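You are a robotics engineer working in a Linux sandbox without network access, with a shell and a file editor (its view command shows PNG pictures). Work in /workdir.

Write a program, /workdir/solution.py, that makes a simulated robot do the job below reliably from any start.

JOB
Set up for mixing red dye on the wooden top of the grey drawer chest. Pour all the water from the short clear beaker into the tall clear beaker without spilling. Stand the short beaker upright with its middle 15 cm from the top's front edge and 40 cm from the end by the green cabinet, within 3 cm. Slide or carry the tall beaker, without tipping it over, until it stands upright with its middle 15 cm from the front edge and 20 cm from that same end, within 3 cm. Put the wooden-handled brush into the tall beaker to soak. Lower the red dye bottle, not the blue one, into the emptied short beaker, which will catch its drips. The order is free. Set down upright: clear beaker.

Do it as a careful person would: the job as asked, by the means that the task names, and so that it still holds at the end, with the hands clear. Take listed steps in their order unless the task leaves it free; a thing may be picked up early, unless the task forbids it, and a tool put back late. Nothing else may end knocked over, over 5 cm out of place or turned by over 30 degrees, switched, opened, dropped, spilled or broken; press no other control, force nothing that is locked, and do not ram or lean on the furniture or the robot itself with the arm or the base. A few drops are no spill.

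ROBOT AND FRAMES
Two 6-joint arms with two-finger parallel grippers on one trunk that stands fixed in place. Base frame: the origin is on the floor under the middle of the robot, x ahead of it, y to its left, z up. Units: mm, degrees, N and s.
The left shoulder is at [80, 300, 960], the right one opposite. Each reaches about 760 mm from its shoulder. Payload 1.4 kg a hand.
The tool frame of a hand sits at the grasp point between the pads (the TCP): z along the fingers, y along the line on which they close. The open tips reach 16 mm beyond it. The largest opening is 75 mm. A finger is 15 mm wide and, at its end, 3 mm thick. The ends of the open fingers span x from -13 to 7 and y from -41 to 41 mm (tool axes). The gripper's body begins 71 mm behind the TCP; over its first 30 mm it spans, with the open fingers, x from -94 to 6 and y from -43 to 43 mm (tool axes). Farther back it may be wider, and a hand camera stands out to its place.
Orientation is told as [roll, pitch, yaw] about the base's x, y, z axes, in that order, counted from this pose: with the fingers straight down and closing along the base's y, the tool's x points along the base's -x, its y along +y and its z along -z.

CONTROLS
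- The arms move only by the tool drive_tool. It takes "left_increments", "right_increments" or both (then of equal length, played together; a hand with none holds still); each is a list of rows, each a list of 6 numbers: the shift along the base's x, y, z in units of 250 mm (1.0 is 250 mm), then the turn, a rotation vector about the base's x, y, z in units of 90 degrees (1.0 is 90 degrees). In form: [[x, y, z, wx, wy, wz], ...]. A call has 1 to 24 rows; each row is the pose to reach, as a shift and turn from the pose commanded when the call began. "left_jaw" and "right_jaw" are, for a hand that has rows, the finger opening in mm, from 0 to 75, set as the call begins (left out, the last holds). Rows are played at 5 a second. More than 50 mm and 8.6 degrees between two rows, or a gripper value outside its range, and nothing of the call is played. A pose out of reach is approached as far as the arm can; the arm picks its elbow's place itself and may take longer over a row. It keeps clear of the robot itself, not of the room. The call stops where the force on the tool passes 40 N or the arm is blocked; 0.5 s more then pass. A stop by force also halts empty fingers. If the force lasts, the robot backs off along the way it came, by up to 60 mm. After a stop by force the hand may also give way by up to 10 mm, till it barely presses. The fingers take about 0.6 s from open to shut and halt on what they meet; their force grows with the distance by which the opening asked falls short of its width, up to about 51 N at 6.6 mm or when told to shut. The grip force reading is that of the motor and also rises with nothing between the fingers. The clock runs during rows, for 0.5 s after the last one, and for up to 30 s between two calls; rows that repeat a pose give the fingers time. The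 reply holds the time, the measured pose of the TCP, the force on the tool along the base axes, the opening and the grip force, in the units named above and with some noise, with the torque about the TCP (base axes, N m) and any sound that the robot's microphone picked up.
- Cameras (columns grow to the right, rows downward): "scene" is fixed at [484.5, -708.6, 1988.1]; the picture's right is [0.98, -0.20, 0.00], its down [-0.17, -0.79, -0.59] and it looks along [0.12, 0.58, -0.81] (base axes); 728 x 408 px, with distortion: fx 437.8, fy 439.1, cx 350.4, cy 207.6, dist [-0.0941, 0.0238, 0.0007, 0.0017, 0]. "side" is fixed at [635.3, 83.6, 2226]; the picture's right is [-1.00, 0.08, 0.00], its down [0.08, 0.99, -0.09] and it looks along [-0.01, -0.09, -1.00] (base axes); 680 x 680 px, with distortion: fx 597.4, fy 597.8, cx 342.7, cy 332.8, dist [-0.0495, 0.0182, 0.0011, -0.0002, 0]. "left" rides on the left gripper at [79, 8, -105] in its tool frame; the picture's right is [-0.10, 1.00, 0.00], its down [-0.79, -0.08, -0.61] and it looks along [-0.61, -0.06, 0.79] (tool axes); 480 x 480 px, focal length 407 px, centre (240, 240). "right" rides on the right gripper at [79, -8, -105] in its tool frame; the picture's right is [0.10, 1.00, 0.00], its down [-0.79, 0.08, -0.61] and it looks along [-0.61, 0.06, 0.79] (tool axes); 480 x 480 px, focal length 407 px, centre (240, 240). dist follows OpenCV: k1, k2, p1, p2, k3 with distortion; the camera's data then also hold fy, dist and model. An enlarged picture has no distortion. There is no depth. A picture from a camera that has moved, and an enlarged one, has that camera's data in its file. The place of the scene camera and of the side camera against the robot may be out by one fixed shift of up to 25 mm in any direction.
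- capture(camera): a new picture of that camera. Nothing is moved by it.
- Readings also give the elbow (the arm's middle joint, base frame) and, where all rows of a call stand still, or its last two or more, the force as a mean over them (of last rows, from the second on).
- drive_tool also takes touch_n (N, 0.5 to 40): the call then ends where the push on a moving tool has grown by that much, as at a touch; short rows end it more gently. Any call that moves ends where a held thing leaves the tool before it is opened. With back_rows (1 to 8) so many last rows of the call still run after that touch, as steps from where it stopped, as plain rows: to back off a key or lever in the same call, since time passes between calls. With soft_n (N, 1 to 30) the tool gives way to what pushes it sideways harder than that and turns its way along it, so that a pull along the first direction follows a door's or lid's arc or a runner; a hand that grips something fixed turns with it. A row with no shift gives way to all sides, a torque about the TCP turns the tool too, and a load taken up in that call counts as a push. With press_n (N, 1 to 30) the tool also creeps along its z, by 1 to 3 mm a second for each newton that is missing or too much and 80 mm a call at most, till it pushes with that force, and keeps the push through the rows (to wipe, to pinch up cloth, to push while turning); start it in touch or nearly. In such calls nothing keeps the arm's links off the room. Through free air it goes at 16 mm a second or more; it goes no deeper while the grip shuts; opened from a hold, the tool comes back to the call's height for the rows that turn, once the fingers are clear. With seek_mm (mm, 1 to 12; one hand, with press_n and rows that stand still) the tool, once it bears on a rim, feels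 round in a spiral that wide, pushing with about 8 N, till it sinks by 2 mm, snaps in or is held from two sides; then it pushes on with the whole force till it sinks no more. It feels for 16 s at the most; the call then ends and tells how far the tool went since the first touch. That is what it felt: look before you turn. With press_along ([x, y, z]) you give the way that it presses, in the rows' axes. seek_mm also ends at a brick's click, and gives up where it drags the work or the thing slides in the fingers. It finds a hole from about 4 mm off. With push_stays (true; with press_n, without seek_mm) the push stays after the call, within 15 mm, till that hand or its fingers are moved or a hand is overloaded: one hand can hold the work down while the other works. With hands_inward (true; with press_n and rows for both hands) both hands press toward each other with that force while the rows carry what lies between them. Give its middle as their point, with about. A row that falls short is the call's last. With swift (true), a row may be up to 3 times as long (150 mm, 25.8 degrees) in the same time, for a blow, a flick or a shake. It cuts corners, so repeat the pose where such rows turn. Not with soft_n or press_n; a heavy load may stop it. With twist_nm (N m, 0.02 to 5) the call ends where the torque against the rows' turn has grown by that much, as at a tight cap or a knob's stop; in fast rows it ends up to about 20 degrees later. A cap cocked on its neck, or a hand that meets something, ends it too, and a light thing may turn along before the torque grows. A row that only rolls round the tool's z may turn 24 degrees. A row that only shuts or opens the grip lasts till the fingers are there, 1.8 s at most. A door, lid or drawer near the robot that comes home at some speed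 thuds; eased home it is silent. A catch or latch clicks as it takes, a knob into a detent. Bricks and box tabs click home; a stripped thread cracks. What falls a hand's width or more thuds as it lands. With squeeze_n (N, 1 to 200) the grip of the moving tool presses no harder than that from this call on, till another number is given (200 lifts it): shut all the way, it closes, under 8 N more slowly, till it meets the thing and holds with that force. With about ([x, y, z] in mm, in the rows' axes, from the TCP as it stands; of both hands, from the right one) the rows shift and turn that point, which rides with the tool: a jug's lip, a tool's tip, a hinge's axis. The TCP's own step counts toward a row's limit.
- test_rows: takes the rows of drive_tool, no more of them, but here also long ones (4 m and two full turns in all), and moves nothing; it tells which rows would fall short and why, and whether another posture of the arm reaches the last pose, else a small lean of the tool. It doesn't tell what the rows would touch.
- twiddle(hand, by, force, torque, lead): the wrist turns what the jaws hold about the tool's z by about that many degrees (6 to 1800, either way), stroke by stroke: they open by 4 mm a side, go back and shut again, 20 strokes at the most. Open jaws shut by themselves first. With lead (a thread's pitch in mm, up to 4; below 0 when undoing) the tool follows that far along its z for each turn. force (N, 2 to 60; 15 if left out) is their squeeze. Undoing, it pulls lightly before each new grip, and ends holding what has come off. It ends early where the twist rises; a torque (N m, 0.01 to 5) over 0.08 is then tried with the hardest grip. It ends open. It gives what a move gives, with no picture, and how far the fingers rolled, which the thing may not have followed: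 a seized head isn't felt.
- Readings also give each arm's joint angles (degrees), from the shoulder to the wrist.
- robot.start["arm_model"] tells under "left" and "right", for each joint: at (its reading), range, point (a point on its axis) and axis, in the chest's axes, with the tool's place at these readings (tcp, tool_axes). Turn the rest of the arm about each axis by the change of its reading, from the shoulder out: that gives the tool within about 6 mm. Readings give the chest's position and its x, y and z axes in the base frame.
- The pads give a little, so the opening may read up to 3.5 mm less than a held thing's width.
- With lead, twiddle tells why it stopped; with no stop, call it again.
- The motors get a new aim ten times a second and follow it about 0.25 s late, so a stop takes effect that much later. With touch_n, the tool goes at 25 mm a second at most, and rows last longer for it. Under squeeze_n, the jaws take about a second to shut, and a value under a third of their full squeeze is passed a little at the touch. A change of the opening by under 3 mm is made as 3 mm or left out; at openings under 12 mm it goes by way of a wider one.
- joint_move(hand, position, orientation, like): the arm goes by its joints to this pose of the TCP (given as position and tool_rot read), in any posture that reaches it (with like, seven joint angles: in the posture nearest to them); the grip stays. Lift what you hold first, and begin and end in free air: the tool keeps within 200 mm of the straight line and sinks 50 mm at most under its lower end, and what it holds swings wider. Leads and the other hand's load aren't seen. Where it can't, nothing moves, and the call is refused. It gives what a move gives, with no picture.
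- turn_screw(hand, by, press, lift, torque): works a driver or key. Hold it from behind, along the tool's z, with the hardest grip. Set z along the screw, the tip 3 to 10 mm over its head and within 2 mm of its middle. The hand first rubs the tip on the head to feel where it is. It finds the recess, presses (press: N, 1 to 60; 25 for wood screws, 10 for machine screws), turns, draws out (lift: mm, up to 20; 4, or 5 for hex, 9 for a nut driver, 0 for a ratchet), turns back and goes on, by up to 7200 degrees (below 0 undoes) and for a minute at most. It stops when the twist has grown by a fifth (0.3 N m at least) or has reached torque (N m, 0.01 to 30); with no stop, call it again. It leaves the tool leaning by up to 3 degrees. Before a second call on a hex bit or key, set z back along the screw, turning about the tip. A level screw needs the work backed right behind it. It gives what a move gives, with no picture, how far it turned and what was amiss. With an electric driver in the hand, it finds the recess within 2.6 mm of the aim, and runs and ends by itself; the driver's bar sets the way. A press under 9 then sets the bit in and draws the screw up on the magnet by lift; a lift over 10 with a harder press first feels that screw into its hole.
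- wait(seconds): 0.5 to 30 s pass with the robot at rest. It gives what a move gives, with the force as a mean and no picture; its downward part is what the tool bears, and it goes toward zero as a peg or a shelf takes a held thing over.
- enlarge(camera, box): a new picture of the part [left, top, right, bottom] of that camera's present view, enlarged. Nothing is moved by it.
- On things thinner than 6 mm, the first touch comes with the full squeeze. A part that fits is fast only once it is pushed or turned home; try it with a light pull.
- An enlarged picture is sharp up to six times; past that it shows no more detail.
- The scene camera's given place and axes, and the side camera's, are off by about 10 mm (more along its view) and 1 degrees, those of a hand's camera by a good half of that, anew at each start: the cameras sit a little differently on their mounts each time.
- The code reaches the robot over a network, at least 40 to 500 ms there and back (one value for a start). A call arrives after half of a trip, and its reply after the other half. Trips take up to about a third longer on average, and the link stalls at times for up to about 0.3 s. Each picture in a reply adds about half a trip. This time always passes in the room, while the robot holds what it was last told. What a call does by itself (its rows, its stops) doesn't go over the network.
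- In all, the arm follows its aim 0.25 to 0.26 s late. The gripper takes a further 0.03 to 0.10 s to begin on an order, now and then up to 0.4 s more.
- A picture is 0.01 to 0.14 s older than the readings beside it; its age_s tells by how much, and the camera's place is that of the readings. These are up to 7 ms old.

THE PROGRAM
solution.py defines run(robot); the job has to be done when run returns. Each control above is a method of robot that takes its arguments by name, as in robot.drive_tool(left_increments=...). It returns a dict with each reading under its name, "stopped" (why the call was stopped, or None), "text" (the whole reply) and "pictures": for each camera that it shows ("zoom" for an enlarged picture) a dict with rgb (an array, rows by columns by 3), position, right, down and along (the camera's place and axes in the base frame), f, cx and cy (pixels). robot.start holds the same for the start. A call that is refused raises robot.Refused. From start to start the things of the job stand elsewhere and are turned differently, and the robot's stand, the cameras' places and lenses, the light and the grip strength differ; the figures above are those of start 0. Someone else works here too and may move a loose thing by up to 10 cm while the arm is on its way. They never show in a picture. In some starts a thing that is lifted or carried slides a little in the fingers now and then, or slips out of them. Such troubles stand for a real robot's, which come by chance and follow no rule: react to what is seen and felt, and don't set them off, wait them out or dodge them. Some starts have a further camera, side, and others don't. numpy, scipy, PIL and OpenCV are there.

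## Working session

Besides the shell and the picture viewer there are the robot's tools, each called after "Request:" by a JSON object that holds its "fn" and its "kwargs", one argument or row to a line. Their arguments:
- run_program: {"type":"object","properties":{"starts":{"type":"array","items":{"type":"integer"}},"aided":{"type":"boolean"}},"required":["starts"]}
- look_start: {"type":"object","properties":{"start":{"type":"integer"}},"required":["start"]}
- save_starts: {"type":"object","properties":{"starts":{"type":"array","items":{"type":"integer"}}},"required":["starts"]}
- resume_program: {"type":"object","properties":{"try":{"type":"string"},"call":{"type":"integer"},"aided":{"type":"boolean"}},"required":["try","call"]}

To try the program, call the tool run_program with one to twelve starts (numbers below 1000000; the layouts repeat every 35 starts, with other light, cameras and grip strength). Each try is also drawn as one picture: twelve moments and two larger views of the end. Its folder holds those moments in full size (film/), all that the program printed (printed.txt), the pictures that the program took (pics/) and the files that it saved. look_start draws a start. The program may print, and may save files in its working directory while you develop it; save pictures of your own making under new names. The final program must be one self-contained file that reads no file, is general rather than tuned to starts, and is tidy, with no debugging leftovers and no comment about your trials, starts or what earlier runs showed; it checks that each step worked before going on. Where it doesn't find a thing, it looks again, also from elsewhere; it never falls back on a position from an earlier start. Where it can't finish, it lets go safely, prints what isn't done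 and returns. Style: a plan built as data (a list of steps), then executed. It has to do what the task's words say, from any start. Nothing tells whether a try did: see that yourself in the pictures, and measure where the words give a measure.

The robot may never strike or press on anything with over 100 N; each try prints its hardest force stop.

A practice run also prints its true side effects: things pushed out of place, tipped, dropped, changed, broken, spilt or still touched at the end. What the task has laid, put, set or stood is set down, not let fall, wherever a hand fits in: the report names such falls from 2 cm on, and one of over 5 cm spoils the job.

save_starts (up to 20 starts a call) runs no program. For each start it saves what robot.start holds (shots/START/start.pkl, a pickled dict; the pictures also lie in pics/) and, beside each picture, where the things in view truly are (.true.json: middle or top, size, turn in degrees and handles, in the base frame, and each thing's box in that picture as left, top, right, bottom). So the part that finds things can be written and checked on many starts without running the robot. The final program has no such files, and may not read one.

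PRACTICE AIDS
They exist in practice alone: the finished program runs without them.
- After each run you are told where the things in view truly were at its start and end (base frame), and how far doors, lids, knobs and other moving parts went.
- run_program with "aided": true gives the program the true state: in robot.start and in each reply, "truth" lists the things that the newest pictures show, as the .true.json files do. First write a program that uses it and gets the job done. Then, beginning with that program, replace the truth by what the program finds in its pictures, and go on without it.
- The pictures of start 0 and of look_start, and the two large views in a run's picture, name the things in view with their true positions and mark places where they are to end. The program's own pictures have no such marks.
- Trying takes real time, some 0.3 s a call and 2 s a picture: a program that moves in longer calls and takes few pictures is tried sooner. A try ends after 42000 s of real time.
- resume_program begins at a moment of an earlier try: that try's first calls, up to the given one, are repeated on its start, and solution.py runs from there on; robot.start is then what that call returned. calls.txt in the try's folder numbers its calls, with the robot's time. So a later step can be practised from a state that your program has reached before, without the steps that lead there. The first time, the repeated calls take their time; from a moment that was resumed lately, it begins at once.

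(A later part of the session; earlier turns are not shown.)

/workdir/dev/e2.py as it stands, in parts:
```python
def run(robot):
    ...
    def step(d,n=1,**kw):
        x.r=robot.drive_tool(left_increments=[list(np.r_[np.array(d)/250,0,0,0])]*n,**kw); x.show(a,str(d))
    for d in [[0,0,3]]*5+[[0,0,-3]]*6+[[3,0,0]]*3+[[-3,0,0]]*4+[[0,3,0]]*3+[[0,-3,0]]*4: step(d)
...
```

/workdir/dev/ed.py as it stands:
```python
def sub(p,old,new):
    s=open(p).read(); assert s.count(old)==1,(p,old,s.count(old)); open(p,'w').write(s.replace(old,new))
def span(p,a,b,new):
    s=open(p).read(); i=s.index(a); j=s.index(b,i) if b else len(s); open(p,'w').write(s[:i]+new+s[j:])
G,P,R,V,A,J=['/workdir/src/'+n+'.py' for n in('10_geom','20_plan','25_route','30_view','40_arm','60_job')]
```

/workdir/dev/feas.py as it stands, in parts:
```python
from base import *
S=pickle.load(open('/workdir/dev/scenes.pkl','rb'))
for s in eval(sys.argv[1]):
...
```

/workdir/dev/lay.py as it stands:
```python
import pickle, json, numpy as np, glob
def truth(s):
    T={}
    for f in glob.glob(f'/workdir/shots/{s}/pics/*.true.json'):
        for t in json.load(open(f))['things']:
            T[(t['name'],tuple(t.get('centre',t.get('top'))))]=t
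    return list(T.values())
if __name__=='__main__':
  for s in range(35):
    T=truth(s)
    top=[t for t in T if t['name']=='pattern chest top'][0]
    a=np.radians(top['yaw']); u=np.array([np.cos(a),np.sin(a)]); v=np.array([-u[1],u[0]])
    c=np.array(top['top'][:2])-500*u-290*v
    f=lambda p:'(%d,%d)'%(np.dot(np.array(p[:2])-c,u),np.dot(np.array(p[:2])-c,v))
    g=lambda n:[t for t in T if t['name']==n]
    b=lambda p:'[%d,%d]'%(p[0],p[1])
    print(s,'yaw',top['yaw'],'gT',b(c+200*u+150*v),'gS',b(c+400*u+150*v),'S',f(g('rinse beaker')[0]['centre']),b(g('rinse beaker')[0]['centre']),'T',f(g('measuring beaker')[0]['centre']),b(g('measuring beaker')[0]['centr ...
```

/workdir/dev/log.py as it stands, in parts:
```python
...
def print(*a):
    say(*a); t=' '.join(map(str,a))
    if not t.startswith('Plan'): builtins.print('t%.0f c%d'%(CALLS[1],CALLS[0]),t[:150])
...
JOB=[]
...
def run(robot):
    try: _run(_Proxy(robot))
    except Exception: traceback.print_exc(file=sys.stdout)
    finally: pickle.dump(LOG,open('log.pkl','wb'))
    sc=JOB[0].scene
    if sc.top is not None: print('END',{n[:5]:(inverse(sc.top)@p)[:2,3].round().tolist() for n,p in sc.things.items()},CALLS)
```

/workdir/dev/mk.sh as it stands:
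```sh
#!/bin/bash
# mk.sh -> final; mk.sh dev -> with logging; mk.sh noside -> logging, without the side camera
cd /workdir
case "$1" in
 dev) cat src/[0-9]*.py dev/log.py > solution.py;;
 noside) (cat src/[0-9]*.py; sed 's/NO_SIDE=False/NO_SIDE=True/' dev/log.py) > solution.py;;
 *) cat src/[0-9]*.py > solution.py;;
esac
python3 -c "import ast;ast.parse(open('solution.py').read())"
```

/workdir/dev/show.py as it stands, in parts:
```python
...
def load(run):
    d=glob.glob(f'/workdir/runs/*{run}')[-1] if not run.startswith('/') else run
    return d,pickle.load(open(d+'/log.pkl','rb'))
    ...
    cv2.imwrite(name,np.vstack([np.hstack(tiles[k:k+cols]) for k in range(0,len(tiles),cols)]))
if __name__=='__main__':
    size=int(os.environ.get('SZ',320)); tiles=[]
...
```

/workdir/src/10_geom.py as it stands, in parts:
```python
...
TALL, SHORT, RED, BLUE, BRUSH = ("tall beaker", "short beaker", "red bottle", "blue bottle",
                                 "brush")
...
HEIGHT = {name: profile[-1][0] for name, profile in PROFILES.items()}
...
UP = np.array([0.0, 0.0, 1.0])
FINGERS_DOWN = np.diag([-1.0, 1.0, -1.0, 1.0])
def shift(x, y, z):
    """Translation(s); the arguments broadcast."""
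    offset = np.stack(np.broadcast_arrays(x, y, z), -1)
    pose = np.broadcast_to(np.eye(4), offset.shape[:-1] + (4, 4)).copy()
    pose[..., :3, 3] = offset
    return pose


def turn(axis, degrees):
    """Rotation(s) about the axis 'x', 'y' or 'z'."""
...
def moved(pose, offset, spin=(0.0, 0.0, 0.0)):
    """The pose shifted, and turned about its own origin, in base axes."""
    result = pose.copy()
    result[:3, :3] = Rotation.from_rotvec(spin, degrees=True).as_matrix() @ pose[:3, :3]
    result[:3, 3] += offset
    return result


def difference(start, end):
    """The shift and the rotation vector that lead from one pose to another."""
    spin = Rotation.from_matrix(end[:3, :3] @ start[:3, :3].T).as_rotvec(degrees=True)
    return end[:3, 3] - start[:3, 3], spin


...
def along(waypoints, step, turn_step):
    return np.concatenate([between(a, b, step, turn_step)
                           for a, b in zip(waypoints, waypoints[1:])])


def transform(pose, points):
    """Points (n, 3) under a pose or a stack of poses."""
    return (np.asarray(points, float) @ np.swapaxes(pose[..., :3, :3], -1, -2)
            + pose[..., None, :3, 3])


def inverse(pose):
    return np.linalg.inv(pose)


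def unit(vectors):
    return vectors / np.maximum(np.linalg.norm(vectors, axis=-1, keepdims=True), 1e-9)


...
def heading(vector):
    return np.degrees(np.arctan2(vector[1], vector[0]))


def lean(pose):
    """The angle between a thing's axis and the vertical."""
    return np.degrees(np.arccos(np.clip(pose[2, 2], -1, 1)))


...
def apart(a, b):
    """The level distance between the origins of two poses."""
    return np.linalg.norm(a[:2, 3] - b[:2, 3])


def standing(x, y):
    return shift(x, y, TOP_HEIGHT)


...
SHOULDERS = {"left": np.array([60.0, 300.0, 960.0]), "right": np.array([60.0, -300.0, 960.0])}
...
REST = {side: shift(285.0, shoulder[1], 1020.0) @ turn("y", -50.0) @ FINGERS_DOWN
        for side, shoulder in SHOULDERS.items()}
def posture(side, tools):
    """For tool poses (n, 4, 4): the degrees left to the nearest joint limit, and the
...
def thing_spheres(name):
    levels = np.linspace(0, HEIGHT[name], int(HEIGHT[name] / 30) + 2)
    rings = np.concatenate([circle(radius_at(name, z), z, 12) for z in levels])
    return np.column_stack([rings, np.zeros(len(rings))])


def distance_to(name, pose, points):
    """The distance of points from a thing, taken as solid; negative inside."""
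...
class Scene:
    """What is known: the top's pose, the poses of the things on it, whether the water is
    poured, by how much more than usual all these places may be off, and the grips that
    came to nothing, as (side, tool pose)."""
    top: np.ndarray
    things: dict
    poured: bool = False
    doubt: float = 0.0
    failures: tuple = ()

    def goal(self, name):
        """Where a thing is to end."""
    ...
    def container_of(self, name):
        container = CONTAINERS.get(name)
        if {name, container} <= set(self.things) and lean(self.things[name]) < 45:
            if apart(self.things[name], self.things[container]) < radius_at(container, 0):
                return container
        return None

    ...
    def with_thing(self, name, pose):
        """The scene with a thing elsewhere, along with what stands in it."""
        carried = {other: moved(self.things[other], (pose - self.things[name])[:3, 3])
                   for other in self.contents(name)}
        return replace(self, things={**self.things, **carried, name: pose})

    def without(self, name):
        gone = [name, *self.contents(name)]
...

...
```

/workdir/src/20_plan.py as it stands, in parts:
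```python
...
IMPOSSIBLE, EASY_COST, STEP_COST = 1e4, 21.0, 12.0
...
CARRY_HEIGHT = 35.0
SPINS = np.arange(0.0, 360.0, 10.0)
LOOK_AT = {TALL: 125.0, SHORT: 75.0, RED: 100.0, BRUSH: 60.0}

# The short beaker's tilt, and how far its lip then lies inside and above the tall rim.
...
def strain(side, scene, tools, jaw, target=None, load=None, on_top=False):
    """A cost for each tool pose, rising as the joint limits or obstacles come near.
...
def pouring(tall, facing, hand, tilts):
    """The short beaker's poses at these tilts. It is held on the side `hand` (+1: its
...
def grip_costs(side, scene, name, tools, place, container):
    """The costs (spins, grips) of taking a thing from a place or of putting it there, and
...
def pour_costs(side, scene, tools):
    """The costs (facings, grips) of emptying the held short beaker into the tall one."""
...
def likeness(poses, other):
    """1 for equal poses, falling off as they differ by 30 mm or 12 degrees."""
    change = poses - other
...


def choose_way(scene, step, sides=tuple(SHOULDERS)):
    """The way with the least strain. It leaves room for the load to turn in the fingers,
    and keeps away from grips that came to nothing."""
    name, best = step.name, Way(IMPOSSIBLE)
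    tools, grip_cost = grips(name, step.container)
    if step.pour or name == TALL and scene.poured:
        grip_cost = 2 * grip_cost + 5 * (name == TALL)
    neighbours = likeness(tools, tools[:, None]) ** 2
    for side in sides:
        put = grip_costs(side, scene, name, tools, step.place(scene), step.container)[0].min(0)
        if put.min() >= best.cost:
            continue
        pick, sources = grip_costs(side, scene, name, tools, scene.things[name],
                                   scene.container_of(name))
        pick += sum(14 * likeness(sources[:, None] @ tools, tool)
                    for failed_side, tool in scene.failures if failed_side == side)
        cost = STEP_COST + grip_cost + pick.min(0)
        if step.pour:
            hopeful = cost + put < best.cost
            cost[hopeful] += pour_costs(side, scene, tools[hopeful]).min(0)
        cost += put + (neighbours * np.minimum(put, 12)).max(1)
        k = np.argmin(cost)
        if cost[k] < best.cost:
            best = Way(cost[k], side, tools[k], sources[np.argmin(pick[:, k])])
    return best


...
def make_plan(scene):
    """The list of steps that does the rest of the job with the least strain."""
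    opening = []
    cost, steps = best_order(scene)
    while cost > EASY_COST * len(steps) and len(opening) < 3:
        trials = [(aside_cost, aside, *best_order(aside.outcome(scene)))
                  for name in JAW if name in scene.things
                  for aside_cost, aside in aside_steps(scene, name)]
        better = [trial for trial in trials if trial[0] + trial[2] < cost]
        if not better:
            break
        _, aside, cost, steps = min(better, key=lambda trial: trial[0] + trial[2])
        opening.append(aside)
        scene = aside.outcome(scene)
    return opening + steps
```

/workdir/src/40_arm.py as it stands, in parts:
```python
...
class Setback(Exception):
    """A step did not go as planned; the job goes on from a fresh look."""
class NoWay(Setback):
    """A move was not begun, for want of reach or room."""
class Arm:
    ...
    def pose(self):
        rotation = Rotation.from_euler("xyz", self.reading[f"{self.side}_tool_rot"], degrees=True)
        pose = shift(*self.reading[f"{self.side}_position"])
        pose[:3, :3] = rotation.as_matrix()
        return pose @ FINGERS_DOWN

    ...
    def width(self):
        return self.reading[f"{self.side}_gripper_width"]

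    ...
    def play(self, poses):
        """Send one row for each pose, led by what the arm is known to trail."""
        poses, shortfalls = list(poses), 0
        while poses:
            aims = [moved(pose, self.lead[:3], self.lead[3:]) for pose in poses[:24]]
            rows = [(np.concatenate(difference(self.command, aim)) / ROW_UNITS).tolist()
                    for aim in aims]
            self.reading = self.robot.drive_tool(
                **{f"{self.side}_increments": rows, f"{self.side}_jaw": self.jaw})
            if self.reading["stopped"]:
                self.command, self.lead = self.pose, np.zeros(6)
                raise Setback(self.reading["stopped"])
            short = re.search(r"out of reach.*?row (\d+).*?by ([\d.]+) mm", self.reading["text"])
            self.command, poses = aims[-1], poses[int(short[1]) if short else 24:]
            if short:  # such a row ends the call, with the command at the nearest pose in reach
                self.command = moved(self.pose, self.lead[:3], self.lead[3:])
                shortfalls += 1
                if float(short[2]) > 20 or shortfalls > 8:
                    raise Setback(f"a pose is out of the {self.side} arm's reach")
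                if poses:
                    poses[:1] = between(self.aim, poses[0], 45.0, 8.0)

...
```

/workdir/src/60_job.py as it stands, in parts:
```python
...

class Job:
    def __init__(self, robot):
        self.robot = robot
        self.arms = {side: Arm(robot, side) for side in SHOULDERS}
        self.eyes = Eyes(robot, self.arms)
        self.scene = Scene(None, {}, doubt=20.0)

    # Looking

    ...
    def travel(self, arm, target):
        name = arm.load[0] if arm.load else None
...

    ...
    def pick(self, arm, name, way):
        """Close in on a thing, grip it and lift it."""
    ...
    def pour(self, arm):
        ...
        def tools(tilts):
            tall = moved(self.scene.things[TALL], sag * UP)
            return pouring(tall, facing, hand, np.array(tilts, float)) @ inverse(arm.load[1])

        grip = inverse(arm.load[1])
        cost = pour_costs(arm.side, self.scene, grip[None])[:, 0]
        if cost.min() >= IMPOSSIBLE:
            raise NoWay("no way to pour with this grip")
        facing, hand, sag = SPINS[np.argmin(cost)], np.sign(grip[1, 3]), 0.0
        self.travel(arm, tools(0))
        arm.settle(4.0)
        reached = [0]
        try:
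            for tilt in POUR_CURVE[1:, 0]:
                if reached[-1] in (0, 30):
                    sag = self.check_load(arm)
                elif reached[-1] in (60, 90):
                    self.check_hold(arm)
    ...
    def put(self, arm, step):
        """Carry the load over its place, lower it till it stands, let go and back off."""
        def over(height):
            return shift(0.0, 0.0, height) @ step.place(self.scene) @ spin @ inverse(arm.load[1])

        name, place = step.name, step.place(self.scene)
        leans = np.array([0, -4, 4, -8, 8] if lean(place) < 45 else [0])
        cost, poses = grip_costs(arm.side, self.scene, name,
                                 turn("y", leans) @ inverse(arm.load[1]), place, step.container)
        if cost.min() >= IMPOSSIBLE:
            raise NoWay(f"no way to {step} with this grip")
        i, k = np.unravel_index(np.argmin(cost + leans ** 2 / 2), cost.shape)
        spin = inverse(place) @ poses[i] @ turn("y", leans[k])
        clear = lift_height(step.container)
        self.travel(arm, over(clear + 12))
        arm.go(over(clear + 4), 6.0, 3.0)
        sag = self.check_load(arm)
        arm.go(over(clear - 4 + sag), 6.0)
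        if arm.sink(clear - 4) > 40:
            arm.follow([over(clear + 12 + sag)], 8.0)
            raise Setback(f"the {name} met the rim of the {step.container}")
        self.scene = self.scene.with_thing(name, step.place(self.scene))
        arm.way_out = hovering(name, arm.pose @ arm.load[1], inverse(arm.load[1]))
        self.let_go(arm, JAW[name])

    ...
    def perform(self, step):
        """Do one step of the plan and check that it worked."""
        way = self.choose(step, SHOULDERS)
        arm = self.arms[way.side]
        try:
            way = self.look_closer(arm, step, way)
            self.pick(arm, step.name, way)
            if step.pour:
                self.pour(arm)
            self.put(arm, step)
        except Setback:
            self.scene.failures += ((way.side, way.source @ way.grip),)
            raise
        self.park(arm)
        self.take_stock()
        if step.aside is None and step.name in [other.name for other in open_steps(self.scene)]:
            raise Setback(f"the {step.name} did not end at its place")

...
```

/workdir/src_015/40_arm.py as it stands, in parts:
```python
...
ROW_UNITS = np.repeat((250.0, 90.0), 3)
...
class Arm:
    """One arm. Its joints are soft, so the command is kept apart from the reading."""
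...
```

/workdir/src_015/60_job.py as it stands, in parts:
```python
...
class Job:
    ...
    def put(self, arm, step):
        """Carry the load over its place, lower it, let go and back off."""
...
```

```bash
cd /workdir/dev; export OMP_NUM_THREADS=1 OPENBLAS_NUM_THREADS=1; cat > sim.py <<'E'
# kinematic stand-in: no pictures, the job's own scene is the truth
import base
from base import *
S=pickle.load(open('/workdir/dev/scenes.pkl','rb'))
class Fake:
    class Refused(Exception): pass
    def __init__(s):
        s.cmd={k:v.copy() for k,v in REST.items()}; s.pose=dict(s.cmd); s.w={'left':75.,'right':75.}; s.start=s.read(''); s.t=0; s.mingap=99
    def read(s,text):
        r={'stopped':None,'text':text}
        for k,p in s.pose.items():
            r[k+'_position']=p[:3,3]; r[k+'_tool_rot']=Rotation.from_matrix((p@FINGERS_DOWN)[:3,:3]).as_euler('xyz',degrees=True); r[k+'_gripper_width']=s.w[k]
        return r
    def wait(s,seconds): pass
    def drive_tool(s,**k):
        side='left' if 'left_increments' in k else 'right'; c0=s.cmd[side]; arm=JOB.arms[side]; prev=c0; text=''
        s.w[side]=k[side+'_jaw'] or {TALL:5,SHORT:5,RED:25,BRUSH:17}[JOB.cur]
        for i,row in enumerate(k[side+'_increments']):
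            r=np.array(row)*ROW_UNITS; p=moved(c0,r[:3],r[3:]); o,sp=difference(prev,p); prev=p; s.t+=.2
            if np.linalg.norm(o)>50 or np.linalg.norm(sp)>8.6: raise s.Refused('row too long')
            sl=posture(side,p[None])[0][0]
            if sl<-3: text='out of reach: row %d short by %.1f mm'%(i+1,-2*sl); s.cmd[side]=s.pose[side]; break
            s.cmd[side]=s.pose[side]=p
            if arm.load:
                low=(p@arm.load[1])[2,3] if lean(p@arm.load[1])<45 else p[2,3]-15
                if low<920: s.pose[side]=moved(p,UP*(920-low))
        s.t+=.7
        return s.read(text)
def trial(lay,seed,verbose=False):
    global JOB
    rnd=np.random.default_rng(lay*1000+seed); out=[]
    gain={k:rnd.normal(9,6) for k in SHOULDERS}; bias={k:rnd.normal(0,6,3) for k in SHOULDERS}; acc=np.zeros(3)
    state=dict(move=rnd.integers(0,8),looks=0,turned=False)
    def need(side,p):
        d=(p[:3,3]-SHOULDERS[side])*[1,1,0]
        return (bias[side]+unit(d)*gain[side]*(np.linalg.norm(d)-400)/270+rnd.normal(0,2,3))*[1,1,0]-acc
    class J(Job):
        def __init__(s,robot):
            global JOB; JOB=s
            s.robot=robot; s.arms={k:Arm(robot,k) for k in SHOULDERS}; s.scene=Scene(S[lay][0],dict(S[lay][1]),doubt=20.)
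        def take_stock(s):
            for n,p in s.scene.things.items():
                if n!=BRUSH: s.scene.things[n]=standing(*p[:2,3])
        def views_of_top(s): return []
        def survey(s,*a): return []
        def realign(s,o): acc[:2]+=o[:2]; Job.realign(s,o)
        def look_closer(s,arm,step,way):
            s.cur=step.name; state['turned']=False; w=Job.look_closer(s,arm,step,way)
            out.append('%s%s%s%.0f'%(step.name[0].upper(),'' if step.aside is None else '~',w.side[0],lean(w.grip@FINGERS_DOWN))); return w
        def confirm(s,views,load=None):
            state['looks']+=1
            if state['looks']-1==state['move'] and not s.scene.container_of(s.cur):
                for _ in range(100):
                    a=rnd.uniform(0,7); old=s.scene.things[s.cur]; p=moved(old,rnd.uniform(40,100)*np.array([np.cos(a),np.sin(a),0]))
                    body=transform(p,thing_spheres(s.cur)[:,:3]); far=lambda q:min(apart(q,shift(*x)) for x in SHOULDERS.values())
                    if transform(inverse(s.scene.top),body)[:,:2].min()>10 and far(p)<max(far(old),660) and all(distance_to(n,q,body).min()>25 for n,q in s.scene.without(s.cur).things.items()):
                        s.scene=s.scene.with_thing(s.cur,p); raise Setback('moved')
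        def sight(s,arm,name,guess,spread): return moved(guess,need(arm.side,guess))
        def check_hold(s,arm):
            if not state['turned']: state['turned']=True; arm.load=arm.load[0],turn('y',rnd.normal(0,5))@shift(rnd.normal(0,2),0.,rnd.normal(0,3))@arm.load[1]
        def check_load(s,arm):
            s.check_hold(arm); s.realign(need(arm.side,arm.pose)); return rnd.normal(7,5)
    def pr(*a):
        t=' '.join(map(str,a))
        if verbose: print(t)
        if not t.startswith('Plan'): out.append('['+t.replace('Setback: ','')[:60]+']')
    old=base.Job; base.Job=J; base.print=pr; t=time.time(); f=Fake()
    try: base.run(f)
    finally: base.Job=old
    print('%2d/%d %3.0fs t%3.0f'%(lay,seed,time.time()-t,f.t),*out,flush=True)
if __name__=='__main__':
    import warnings; warnings.simplefilter('ignore')
    for seed in eval(sys.argv[2]):
        for lay in eval(sys.argv[1]): trial(lay,seed,len(sys.argv)>3)
E
(timeout 560 python3 sim.py "range(0,35,2)" "[0]" > /tmp/f1.txt 2>&1 & timeout 560 python3 sim.py "range(1,35,2)" "[0]" > /tmp/f2.txt 2>&1; wait); sort -n /tmp/f1.txt /tmp/f2.txt | cut -c1-330
```

```text
                                              ~~~~~~~~~~~~~~~^^^^^^^^^^^^^^^^
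                                              ~~~~~~~~~~~~~~~^^^^^^^^^^^^^^^^
                                      ~~~~~~~~~~~^^^^^
                                      ~~~~~~~~~~~^^^^^
                                  ~~~~~^^^^^^^^^^^^^^^^^^^^^^^^^^
                                  ~~~~~^^^^^^^^^^^^^^^^^^^^^^^^^^
         ~~~~~~~~^^^
         ~~~~~~~~^^^
    def realign(s,o): acc[:2]+=o[:2]; Job.realign(s,o)
    def realign(s,o): acc[:2]+=o[:2]; Job.realign(s,o)
    for lay in eval(sys.argv[1]): trial(lay,seed,len(sys.argv)>3)
    for lay in eval(sys.argv[1]): trial(lay,seed,len(sys.argv)>3)
    s.cur=step.name; state['turned']=False; w=Job.look_closer(s,arm,step,way)
    s.cur=step.name; state['turned']=False; w=Job.look_closer(s,arm,step,way)
    try: base.run(f)
    try: base.run(f)
  File "/workdir/dev/sim.py", line 46, in realign
  File "/workdir/dev/sim.py", line 46, in realign
  File "/workdir/dev/sim.py", line 48, in look_closer
  File "/workdir/dev/sim.py", line 48, in look_closer
  File "/workdir/dev/sim.py", line 68, in trial
  File "/workdir/dev/sim.py", line 68, in trial
  File "/workdir/dev/sim.py", line 74, in <module>
  File "/workdir/dev/sim.py", line 74, in <module>
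  File "<string>", line 1294, in realign
  File "<string>", line 1294, in realign
  File "<string>", line 1370, in look_closer
  File "<string>", line 1370, in look_closer
  File "<string>", line 1461, in perform
  File "<string>", line 1461, in perform
  File "<string>", line 1521, in run
  File "<string>", line 1521, in run
AttributeError: 'J' object has no attribute 'eyes'
AttributeError: 'J' object has no attribute 'eyes'
Traceback (most recent call last):
Traceback (most recent call last):
```

```bash
cd /workdir/dev; export OMP_NUM_THREADS=1 OPENBLAS_NUM_THREADS=1; sed -i 's/s.robot=robot; s.arms=/s.eyes=Eyes.__new__(Eyes); s.eyes.corrections={}; s.robot=robot; s.arms=/' sim.py
cat > simall.sh <<'E'
export OMP_NUM_THREADS=1 OPENBLAS_NUM_THREADS=1; cd /workdir/dev
(python3 sim.py "range(0,35,2)" "$1" > /tmp/f1.txt 2>&1 & python3 sim.py "range(1,35,2)" "$1" > /tmp/f2.txt 2>&1; wait); sort -n -s /tmp/f1.txt /tmp/f2.txt | cut -c1-400
E
bash simall.sh "[0]"
```

```text
 0/0  16s t224 Tl70 Sl43 Bl90 Rl60 [All is done.]
 1/0  15s t280 T~r72 [moved] Tl58 Sl58 Bl85 Rl70 [All is done.]
 2/0  26s t264 T~r52 [moved] Tl40 Sl40 Rl55 Bl85 [All is done.]
 3/0  23s t281 B~r90 Tr61 Sr58 Rr80 [moved] Br90 [All is done.]
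 4/0  13s t225 Tl61 Sl46 Rl55 [moved] Bl95 [All is done.]
 5/0  19s t276 B~r120 Tr70 Sl58 Rl80 Br100 [All is done.]
 6/0  14s t275 Tl61 Sl46 [no way to pour with this grip] Sl46 Bl95 Rl70 [All is done.]
 7/0  25s t307 R~l70 B~r90 Tr78 Sl61 [moved] Rl75 Br110 [All is done.]
 8/0  36s t309 T~r55 R~l55 Tl46 Sl49 Rl65 [moved] Bl80 [All is done.]
 9/0  20s t278 B~l105 [the left arm finds no free way] Tl74 Sl40 [moved] Rl65 Bl100 [All is done.]
10/0  24s t269 T~r46 [moved] Sl55 Rl85 Tl40 Bl90 [All is done.]
11/0  25s t263 T~r49 Sl55 [moved] Rl80 Tl43 Bl90 [All is done.]
12/0  16s t228 [moved] Tl72 Sl61 Rl70 Bl85 [All is done.]
13/0  26s t311 R~l55 Tl61 Sl52 [no way to pour with this grip] Sl43 Rl65 [moved] Bl75 [All is done.]
14/0  14s t237 Tl55 Sl46 Bl80 [moved] Rl50 [All is done.]
15/0  16s t281 Tl40 Sl43 [no way to pour with this grip] Sl43 Bl80 [moved] Rl70 [All is done.]
16/0  23s t257 R~l50 Tl67 Sl46 Bl95 Rl65 [All is done.]
17/0  18s t262 B~l60 Tl76 Sl55 Rl60 Bl75 [All is done.]
18/0  14s t240 Tr76 [moved] Sl61 Rl65 Br105 [All is done.]
19/0  18s t268 B~r90 Tr52 Sr55 Rr75 Br90 [All is done.]
20/0   8s t223 Tl76 [moved] Sl55 Rl75 Bl80 [All is done.]
21/0  10s t221 Tr58 Sr46 Rr70 Br90 [All is done.]
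22/0  19s t276 B~r90 [moved] Tr61 Sr61 Rl80 Br95 [All is done.]
23/0  17s t255 R~l55 Tl76 Sl52 Bl95 Rl65 [All is done.]
24/0  25s t278 T~r46 Tl46 Sl49 Rl65 [moved] Bl95 [All is done.]
25/0  21s t270 B~r105 Tr58 Sr61 Rl75 Br90 [All is done.]
26/0  25s t318 B~r105 T~r58 [moved] Tl46 Sl64 Rl65 Bl65 [All is done.]
27/0  16s t244 Sr52 Rl70 [moved] Tr72 Bl75 [All is done.]
28/0  13s t233 Tl76 Sl49 Rl65 Br105 [All is done.]
29/0  23s t317 B~r105 R~r65 Tr67 Sr72 Rr70 [moved] Br95 [All is done.]
30/0  31s t446 T~r49 Sl55 [no way to pour with this grip] Sl55 [no way to pour with this grip] Sl55 [no way to pour with this grip] [moved] Sl55 [no way to pour with this grip] Sl55 [no way to pour with this grip] Sl55 Rl65 Tl46 Bl100 [All is done.]
31/0  18s t223 [moved] Tl64 Sl52 Rl65 Bl85 [All is done.]
32/0  15s t266 R~l80 Tl67 [moved] Sl55 Rl65 Bl95 [All is done.]
33/0  12s t264 T~r43 Sl52 Rl65 Tl43 Bl80 [All is done.]
34/0  11s t219 Tl67 Sl46 Rl65 Bl85 [All is done.]
```

```bash
cd /workdir/dev; export OMP_NUM_THREADS=1 OPENBLAS_NUM_THREADS=1; python3 - <<'E'
from ed import *
sub(G,'''and the grips that
    came to nothing, as (side, tool pose)."""''','''and the ways that
    came to nothing."""''')
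span(P,"        pick += sum(14","        k = np.argmin(cost)",'''        pick += sum(6 * likeness(sources[:, None] @ tools, way.source @ way.grip)
                    + 4 * likeness(tools, way.grip) for way in scene.failures if way.side == side)
        cost = STEP_COST + grip_cost + pick.min(0)
        if step.pour:
            hopeful = (neighbours * (cost + put < best.cost)).max(1) > 0.3
            put[hopeful] += pour_costs(side, scene, tools[hopeful]).min(0)
        cost += put + (neighbours * np.minimum(put, 6)).max(1)
''')
sub(P,"    opening = []\n","    opening, scene = [], replace(scene, doubt=0.0)\n")
sub(P,"SPINS = np.arange(0.0, 360.0, 10.0)\n","SPINS = np.arange(0.0, 360.0, 10.0)\nLEANS = np.array([0.0, -4.0, 4.0, -8.0, 8.0])\n")
sub(J,"self.scene.failures += ((way.side, way.source @ way.grip),)","self.scene.failures += (way,)")
span(J,"            return pouring(tall","        self.travel(arm, tools(0))",'''            return pouring(tall, facing, hand, np.array(tilts)) @ slant @ inverse(arm.load[1])

        rim, grip = shift(0.0, 0.0, HEIGHT[SHORT]), inverse(arm.load[1])
        slants = rim @ turn("y", LEANS) @ inverse(rim)
        i, k = easiest(pour_costs(arm.side, self.scene, slants @ grip), "pour")
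        facing, slant, hand, sag = SPINS[i], slants[k], np.sign(grip[1, 3]), 0.0
''')
span(J,"        leans = np.array([0, -4","        clear = lift",'''        slants = turn("y", LEANS * (lean(place) < 45))
        cost, poses = grip_costs(arm.side, self.scene, name, slants @ inverse(arm.load[1]), place,
                                 step.container)
        i, k = easiest(cost, step)
        spin = inverse(place) @ poses[i] @ slants[k]
''')
sub(J,'''class Job:''','''def easiest(cost, purpose):
    """The indices of the spin and of the lean with which a held thing strains least."""
    if cost.min() >= IMPOSSIBLE:
        raise NoWay(f"no way to {purpose} with this grip")
    return np.unravel_index(np.argmin(cost + LEANS ** 2 / 3), cost.shape)


class Job:''')
E
cat > dbg.py <<'E'
import sim,base
from base import *
old=base.route
def r(side,scene,a,b,jaw,load=None):
    w=old(side,scene,a,b,jaw,load)
    if w is None:
        for p in(a,b): print(p[:3,3].round(),'pitch %.0f head %.0f'%(lean(p@FINGERS_DOWN),heading(p[:,1])-90),posture(side,p[None])[0],strain(side,scene,p,jaw,load=load))
        ps=along([a,b],14,7); print(posture(side,ps)[0].round()); print(strain(side,scene,ps,jaw,load=load).round())
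        print({n:p[:2,3].round() for n,p in scene.things.items()})
    return w
base.route=r
sim.trial(int(sys.argv[1]),int(sys.argv[2]),True)
E
python3 dbg.py 9 0
```

```text
Plan: set the brush aside; stand the tall beaker at its place; pour the water and stand the short beaker at its place; put the red bottle into the short beaker; put the brush into the tall beaker
[539. 276. 970.] pitch 18 head -95 [11.25423573] 8.42658439262237
[385. 656. 986.] pitch 10 head -199 [6.50295354] 0.996065828087305
[ 15.  18.  20.  16.  10.   5.  -1.  -7. -13. -19. -25. -31. -37. -43.
 -49. -56. -62. -56. -50. -44. -38. -32. -26. -20. -15.  -9.  -4.   2.
   7.   7.]
[8.0e+00 8.0e+00 8.0e+00 8.0e+00 1.0e+01 1.0e+04 1.0e+04 1.0e+04 1.0e+04
 1.0e+04 1.0e+04 1.0e+04 1.0e+04 1.0e+04 1.0e+04 1.0e+04 1.0e+04 1.0e+04
 1.0e+04 1.0e+04 1.0e+04 1.0e+04 1.0e+04 1.0e+04 1.0e+04 1.0e+04 1.0e+04
 1.8e+01 1.0e+00 1.0e+00]
{'tall beaker': array([750., 296.]), 'short beaker': array([547., 463.]), 'red bottle': array([551., 661.]), 'blue bottle': array([503., 734.])}
Setback: the left arm finds no free way
Plan: stand the tall beaker at its place; pour the water and stand the short beaker at its place; put the red bottle into the short beaker; put the brush into the tall beaker
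Setback: moved
Plan: put the red bottle into the short beaker; put the brush into the tall beaker
All is done.
 9/0  14s t277 B~l105 [the left arm finds no free way] Tl74 Sl43 [moved] Rl75 Bl100 [All is done.]
```

```bash
cd /workdir/dev; ./mk.sh dev; (bash simall.sh "[1,2,3]" > /tmp/sim.txt 2>&1 &) ; sleep 1
```

```text
(no output)
```

Request:
{"fn": "run_program", "kwargs": {
  "starts": [5,9,27,29],
  "aided": true
}}

```text
start 5: the program ran to its end; ended at 535 s after 288 calls; force stops 0; side effects: none; picture: runs/016_start5/film.png
truly, at the start (base frame, mm): rinse beaker middle [604.0, -28.0, 970.0], turned -155.0 degrees; measuring beaker middle [601.0, -157.0, 995.0], turned 99.0 degrees; pattern chest top top [712.0, -152.0, 920.0], turned -84.0 degrees; cement brush middle [440.0, 53.0, 928.0], turned -163.0 degrees; dye bottle middle [753.0, 241.0, 985.0], turned -147.0 degrees; counter pattern middle [591.0, -429.0, 921.0], turned -84.0 degrees; pattern chest size thirty-five drawer middle [605.0, -162.0, 799.0], slid to 0.0 (shut 0.0, open 437.0); pattern chest size thirty-six drawer middle [605.0, -162.0, 692.0], slid to 0.0 (shut 0.0, open 437.0); pattern chest size thirty-seven drawer middle [605.0, -162.0, 585.0], slid to 0.0 (shut 0.0, open 437.0)
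truly, at the end (base frame, mm): rinse beaker middle [530.0, -43.0, 970.0], turned -160.0 degrees; measuring beaker middle [509.0, 167.0, 995.0], turned 129.0 degrees; pattern chest top top [712.0, -152.0, 920.0], turned -84.0 degrees; cement brush middle [512.0, 171.0, 1018.0], turned 51.0 degrees; dye bottle middle [533.0, -43.0, 989.0], turned -177.0 degrees; counter pattern middle [591.0, -429.0, 921.0], turned -84.0 degrees; pattern chest size thirty-five drawer middle [605.0, -162.0, 799.0], slid to 0.0 (shut 0.0, open 437.0)
truly, parts that move: pattern chest size thirty-five drawer slides from 0 (shut) to 437 (open) mm: 0 at the start, 0 to 0 on the way, 0 at the end; pattern chest size thirty-six drawer slides from 0 (shut) to 437 (open) mm: 0 at the start, 0 to 0 on the way, 0 at the end; pattern chest size thirty-seven drawer slides from 0 (shut) to 437 (open) mm: 0 at the start, 0 to 0 on the way, 0 at the end
t104 c57 Setback: the tall beaker is no longer where it stood
t145 c73 Setback: the fingers missed the tall beaker
t534 c288 All is done.
t534 c288 END {'tall ': [192.0, 149.0], 'short': [404.0, 150.0], 'red b': [406.0, 152.0], 'blue ': [54.0, 431.0], 'brush': [192.0, 149.0]} [288, 534.2]

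start 9: the program ran to its end; ended at 508 s after 272 calls; force stops 0; side effects: none; picture: runs/016_start9/film.png
truly, at the start (base frame, mm): rinse beaker middle [551.0, 476.0, 970.0], turned -20.0 degrees; measuring beaker middle [754.0, 309.0, 995.0], turned -158.0 degrees; pattern chest top top [672.0, 436.0, 920.0], turned -44.0 degrees; cement brush middle [542.0, 269.0, 928.0], turned -95.0 degrees; dye bottle middle [554.0, 674.0, 985.0], turned -158.0 degrees; dye bottle middle [506.0, 748.0, 985.0], turned 136.0 degrees; pattern chest size thirty-five drawer middle [597.0, 358.0, 799.0], slid to 0.0 (shut 0.0, open 437.0)
truly, at the end (base frame, mm): rinse beaker middle [468.0, 405.0, 970.0], turned -28.0 degrees; measuring beaker middle [322.0, 549.0, 995.0], turned -85.0 degrees; pattern chest top top [672.0, 436.0, 920.0], turned -44.0 degrees; cement brush middle [307.0, 545.0, 1014.0], turned 41.0 degrees; dye bottle middle [471.0, 410.0, 989.0], turned 172.0 degrees; pattern chest size thirty-five drawer middle [597.0, 358.0, 799.0], slid to 0.0 (shut 0.0, open 437.0)
truly, parts that move: pattern chest size thirty-five drawer slides from 0 (shut) to 437 (open) mm: 0 at the start, 0 to 0 on the way, 0 at the end; pattern chest size thirty-six drawer slides from 0 (shut) to 437 (open) mm: 0 at the start, 0 to 0 on the way, 0 at the end; pattern chest size thirty-seven drawer slides from 0 (shut) to 437 (open) mm: 0 at the start, 0 to 0 on the way, 0 at the end
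t61 c33 Setback: the left arm finds no free way
t137 c67 Setback: the fingers missed the tall beaker
t507 c272 All is done.
t507 c272 END {'short': [405.0, 157.0], 'tall ': [200.0, 160.0], 'red b': [405.0, 162.0], 'blue ': [194.0, 430.0], 'brush': [200.0, 160.0]} [272, 506.6]

start 27: the program ran to its end; ended at 379 s after 227 calls; force stops 0; side effects: none; picture: runs/016_start27/film.png
truly, at the start (base frame, mm): rinse beaker middle [574.0, -128.0, 970.0], turned 13.0 degrees; measuring beaker middle [576.0, -306.0, 995.0], turned 91.0 degrees; pattern chest top top [681.0, -155.0, 920.0], turned -91.0 degrees; cement brush middle [388.0, -75.0, 928.0], turned -102.0 degrees; dye bottle middle [665.0, 121.0, 985.0], turned -112.0 degrees; pattern chest size thirty-five drawer middle [573.0, -154.0, 799.0], slid to 0.0 (shut 0.0, open 437.0); pattern chest size thirty-six drawer middle [573.0, -154.0, 692.0], slid to 0.0 (shut 0.0, open 437.0); counter pattern middle [529.0, -529.0, 921.0], turned -91.0 degrees; vamp pattern middle [622.0, 32.0, 780.0], turned -98.0 degrees; pattern chest size thirty-seven drawer middle [573.0, -154.0, 585.0], slid to 0.0 (shut 0.0, open 437.0)
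truly, at the end (base frame, mm): rinse beaker middle [519.0, -19.0, 970.0], turned 23.0 degrees; measuring beaker middle [514.0, 177.0, 995.0], turned 115.0 degrees; pattern chest top top [681.0, -155.0, 920.0], turned -91.0 degrees; cement brush middle [512.0, 175.0, 1018.0], turned 51.0 degrees; dye bottle middle [521.0, -24.0, 989.0], turned -133.0 degrees; counter pattern middle [529.0, -529.0, 921.0], turned -91.0 degrees; pattern chest size thirty-five drawer middle [573.0, -154.0, 799.0], slid to 0.0 (shut 0.0, open 437.0)
truly, parts that move: pattern chest size thirty-five drawer slides from 0 (shut) to 437 (open) mm: 0 at the start, 0 to 0 on the way, 0 at the end; pattern chest size thirty-six drawer slides from 0 (shut) to 437 (open) mm: 0 at the start, 0 to 0 on the way, 0 at the end; pattern chest size thirty-seven drawer slides from 0 (shut) to 437 (open) mm: 0 at the start, 0 to 0 on the way, 0 at the end
t378 c227 All is done.
t378 c227 END {'tall ': [197.0, 150.0], 'short': [394.0, 158.0], 'red b': [397.0, 159.0], 'blue ': [163.0, 432.0], 'brush': [197.0, 150.0]} [227, 378.0]

start 29: the program ran to its end; ended at 693 s after 353 calls; force stops 0; side effects: spilled 35 ml or g; something was spilt; picture: runs/016_start29/film.png
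truly, at the start (base frame, mm): rinse beaker middle [629.0, -130.0, 970.0], turned -91.0 degrees; measuring beaker middle [676.0, -282.0, 995.0], turned 93.0 degrees; pattern chest top top [692.0, -182.0, 920.0], turned -88.0 degrees; cement brush middle [426.0, -22.0, 928.0], turned -99.0 degrees; dye bottle middle [617.0, -16.0, 985.0], turned 86.0 degrees; pattern chest size thirty-five drawer middle [584.0, -186.0, 799.0], slid to 0.0 (shut 0.0, open 437.0); pattern chest size thirty-six drawer middle [584.0, -186.0, 692.0], slid to 0.0 (shut 0.0, open 437.0); counter pattern middle [556.0, -564.0, 921.0], turned -88.0 degrees; pattern chest size thirty-seven drawer middle [584.0, -186.0, 585.0], slid to 0.0 (shut 0.0, open 437.0)
truly, at the end (base frame, mm): rinse beaker middle [695.0, -144.0, 977.0], turned -65.0 degrees; measuring beaker middle [513.0, 141.0, 995.0], turned 135.0 degrees; pattern chest top top [692.0, -182.0, 920.0], turned -88.0 degrees; cement brush middle [426.0, -22.0, 928.0], turned -99.0 degrees; dye bottle middle [615.0, -16.0, 985.0], turned 82.0 degrees; pattern chest size thirty-five drawer middle [584.0, -186.0, 799.0], slid to 0.0 (shut 0.0, open 437.0); counter pattern middle [556.0, -564.0, 921.0], turned -88.0 degrees
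truly, parts that move: pattern chest size thirty-five drawer slides from 0 (shut) to 437 (open) mm: 0 at the start, 0 to 0 on the way, 0 at the end; pattern chest size thirty-six drawer slides from 0 (shut) to 437 (open) mm: 0 at the start, 0 to 0 on the way, 0 at the end; pattern chest size thirty-seven drawer slides from 0 (shut) to 437 (open) mm: 0 at the start, 0 to 0 on the way, 0 at the end
t125 c76 Setback: stopped in row 8 (left hand): the held thing left the tool; the commanded pose is now the measured one
t179 c104 Setback: the short beaker is no longer where it stood
t221 c126 Setback: the hand's camera does not see the short beaker where it stood
t246 c135 Setback: the hand's camera does not see the short beaker where it stood
t270 c144 Setback: the hand's camera does not see the short beaker where it stood
t302 c159 Setback: the hand's camera does not see the short beaker where it stood
t343 c181 Setback: the hand's camera does not see the short beaker where it stood
t387 c203 Setback: the hand's camera does not see the short beaker where it stood
t433 c225 Setback: the hand's camera does not see the short beaker where it stood
t481 c247 Setback: the hand's camera does not see the short beaker where it stood
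t524 c269 Setback: the hand's camera does not see the short beaker where it stood
t568 c291 Setback: the hand's camera does not see the short beaker where it stood
t610 c313 Setback: the hand's camera does not see the short beaker where it stood
t658 c335 Setback: the hand's camera does not see the short beaker where it stood
t693 c353 Not done: pour the water and stand the short beaker at its place; put the red bottle into the short beaker; put the brush into the tall beaker
t693 c353 END {'tall ': [198.0, 153.0], 'short': [165.0, 423.0], 'red b': [358.0, 250.0], 'blue ': [165.0, 432.0], 'brush': [450.0, 42.0]} [353, 692.9]
```

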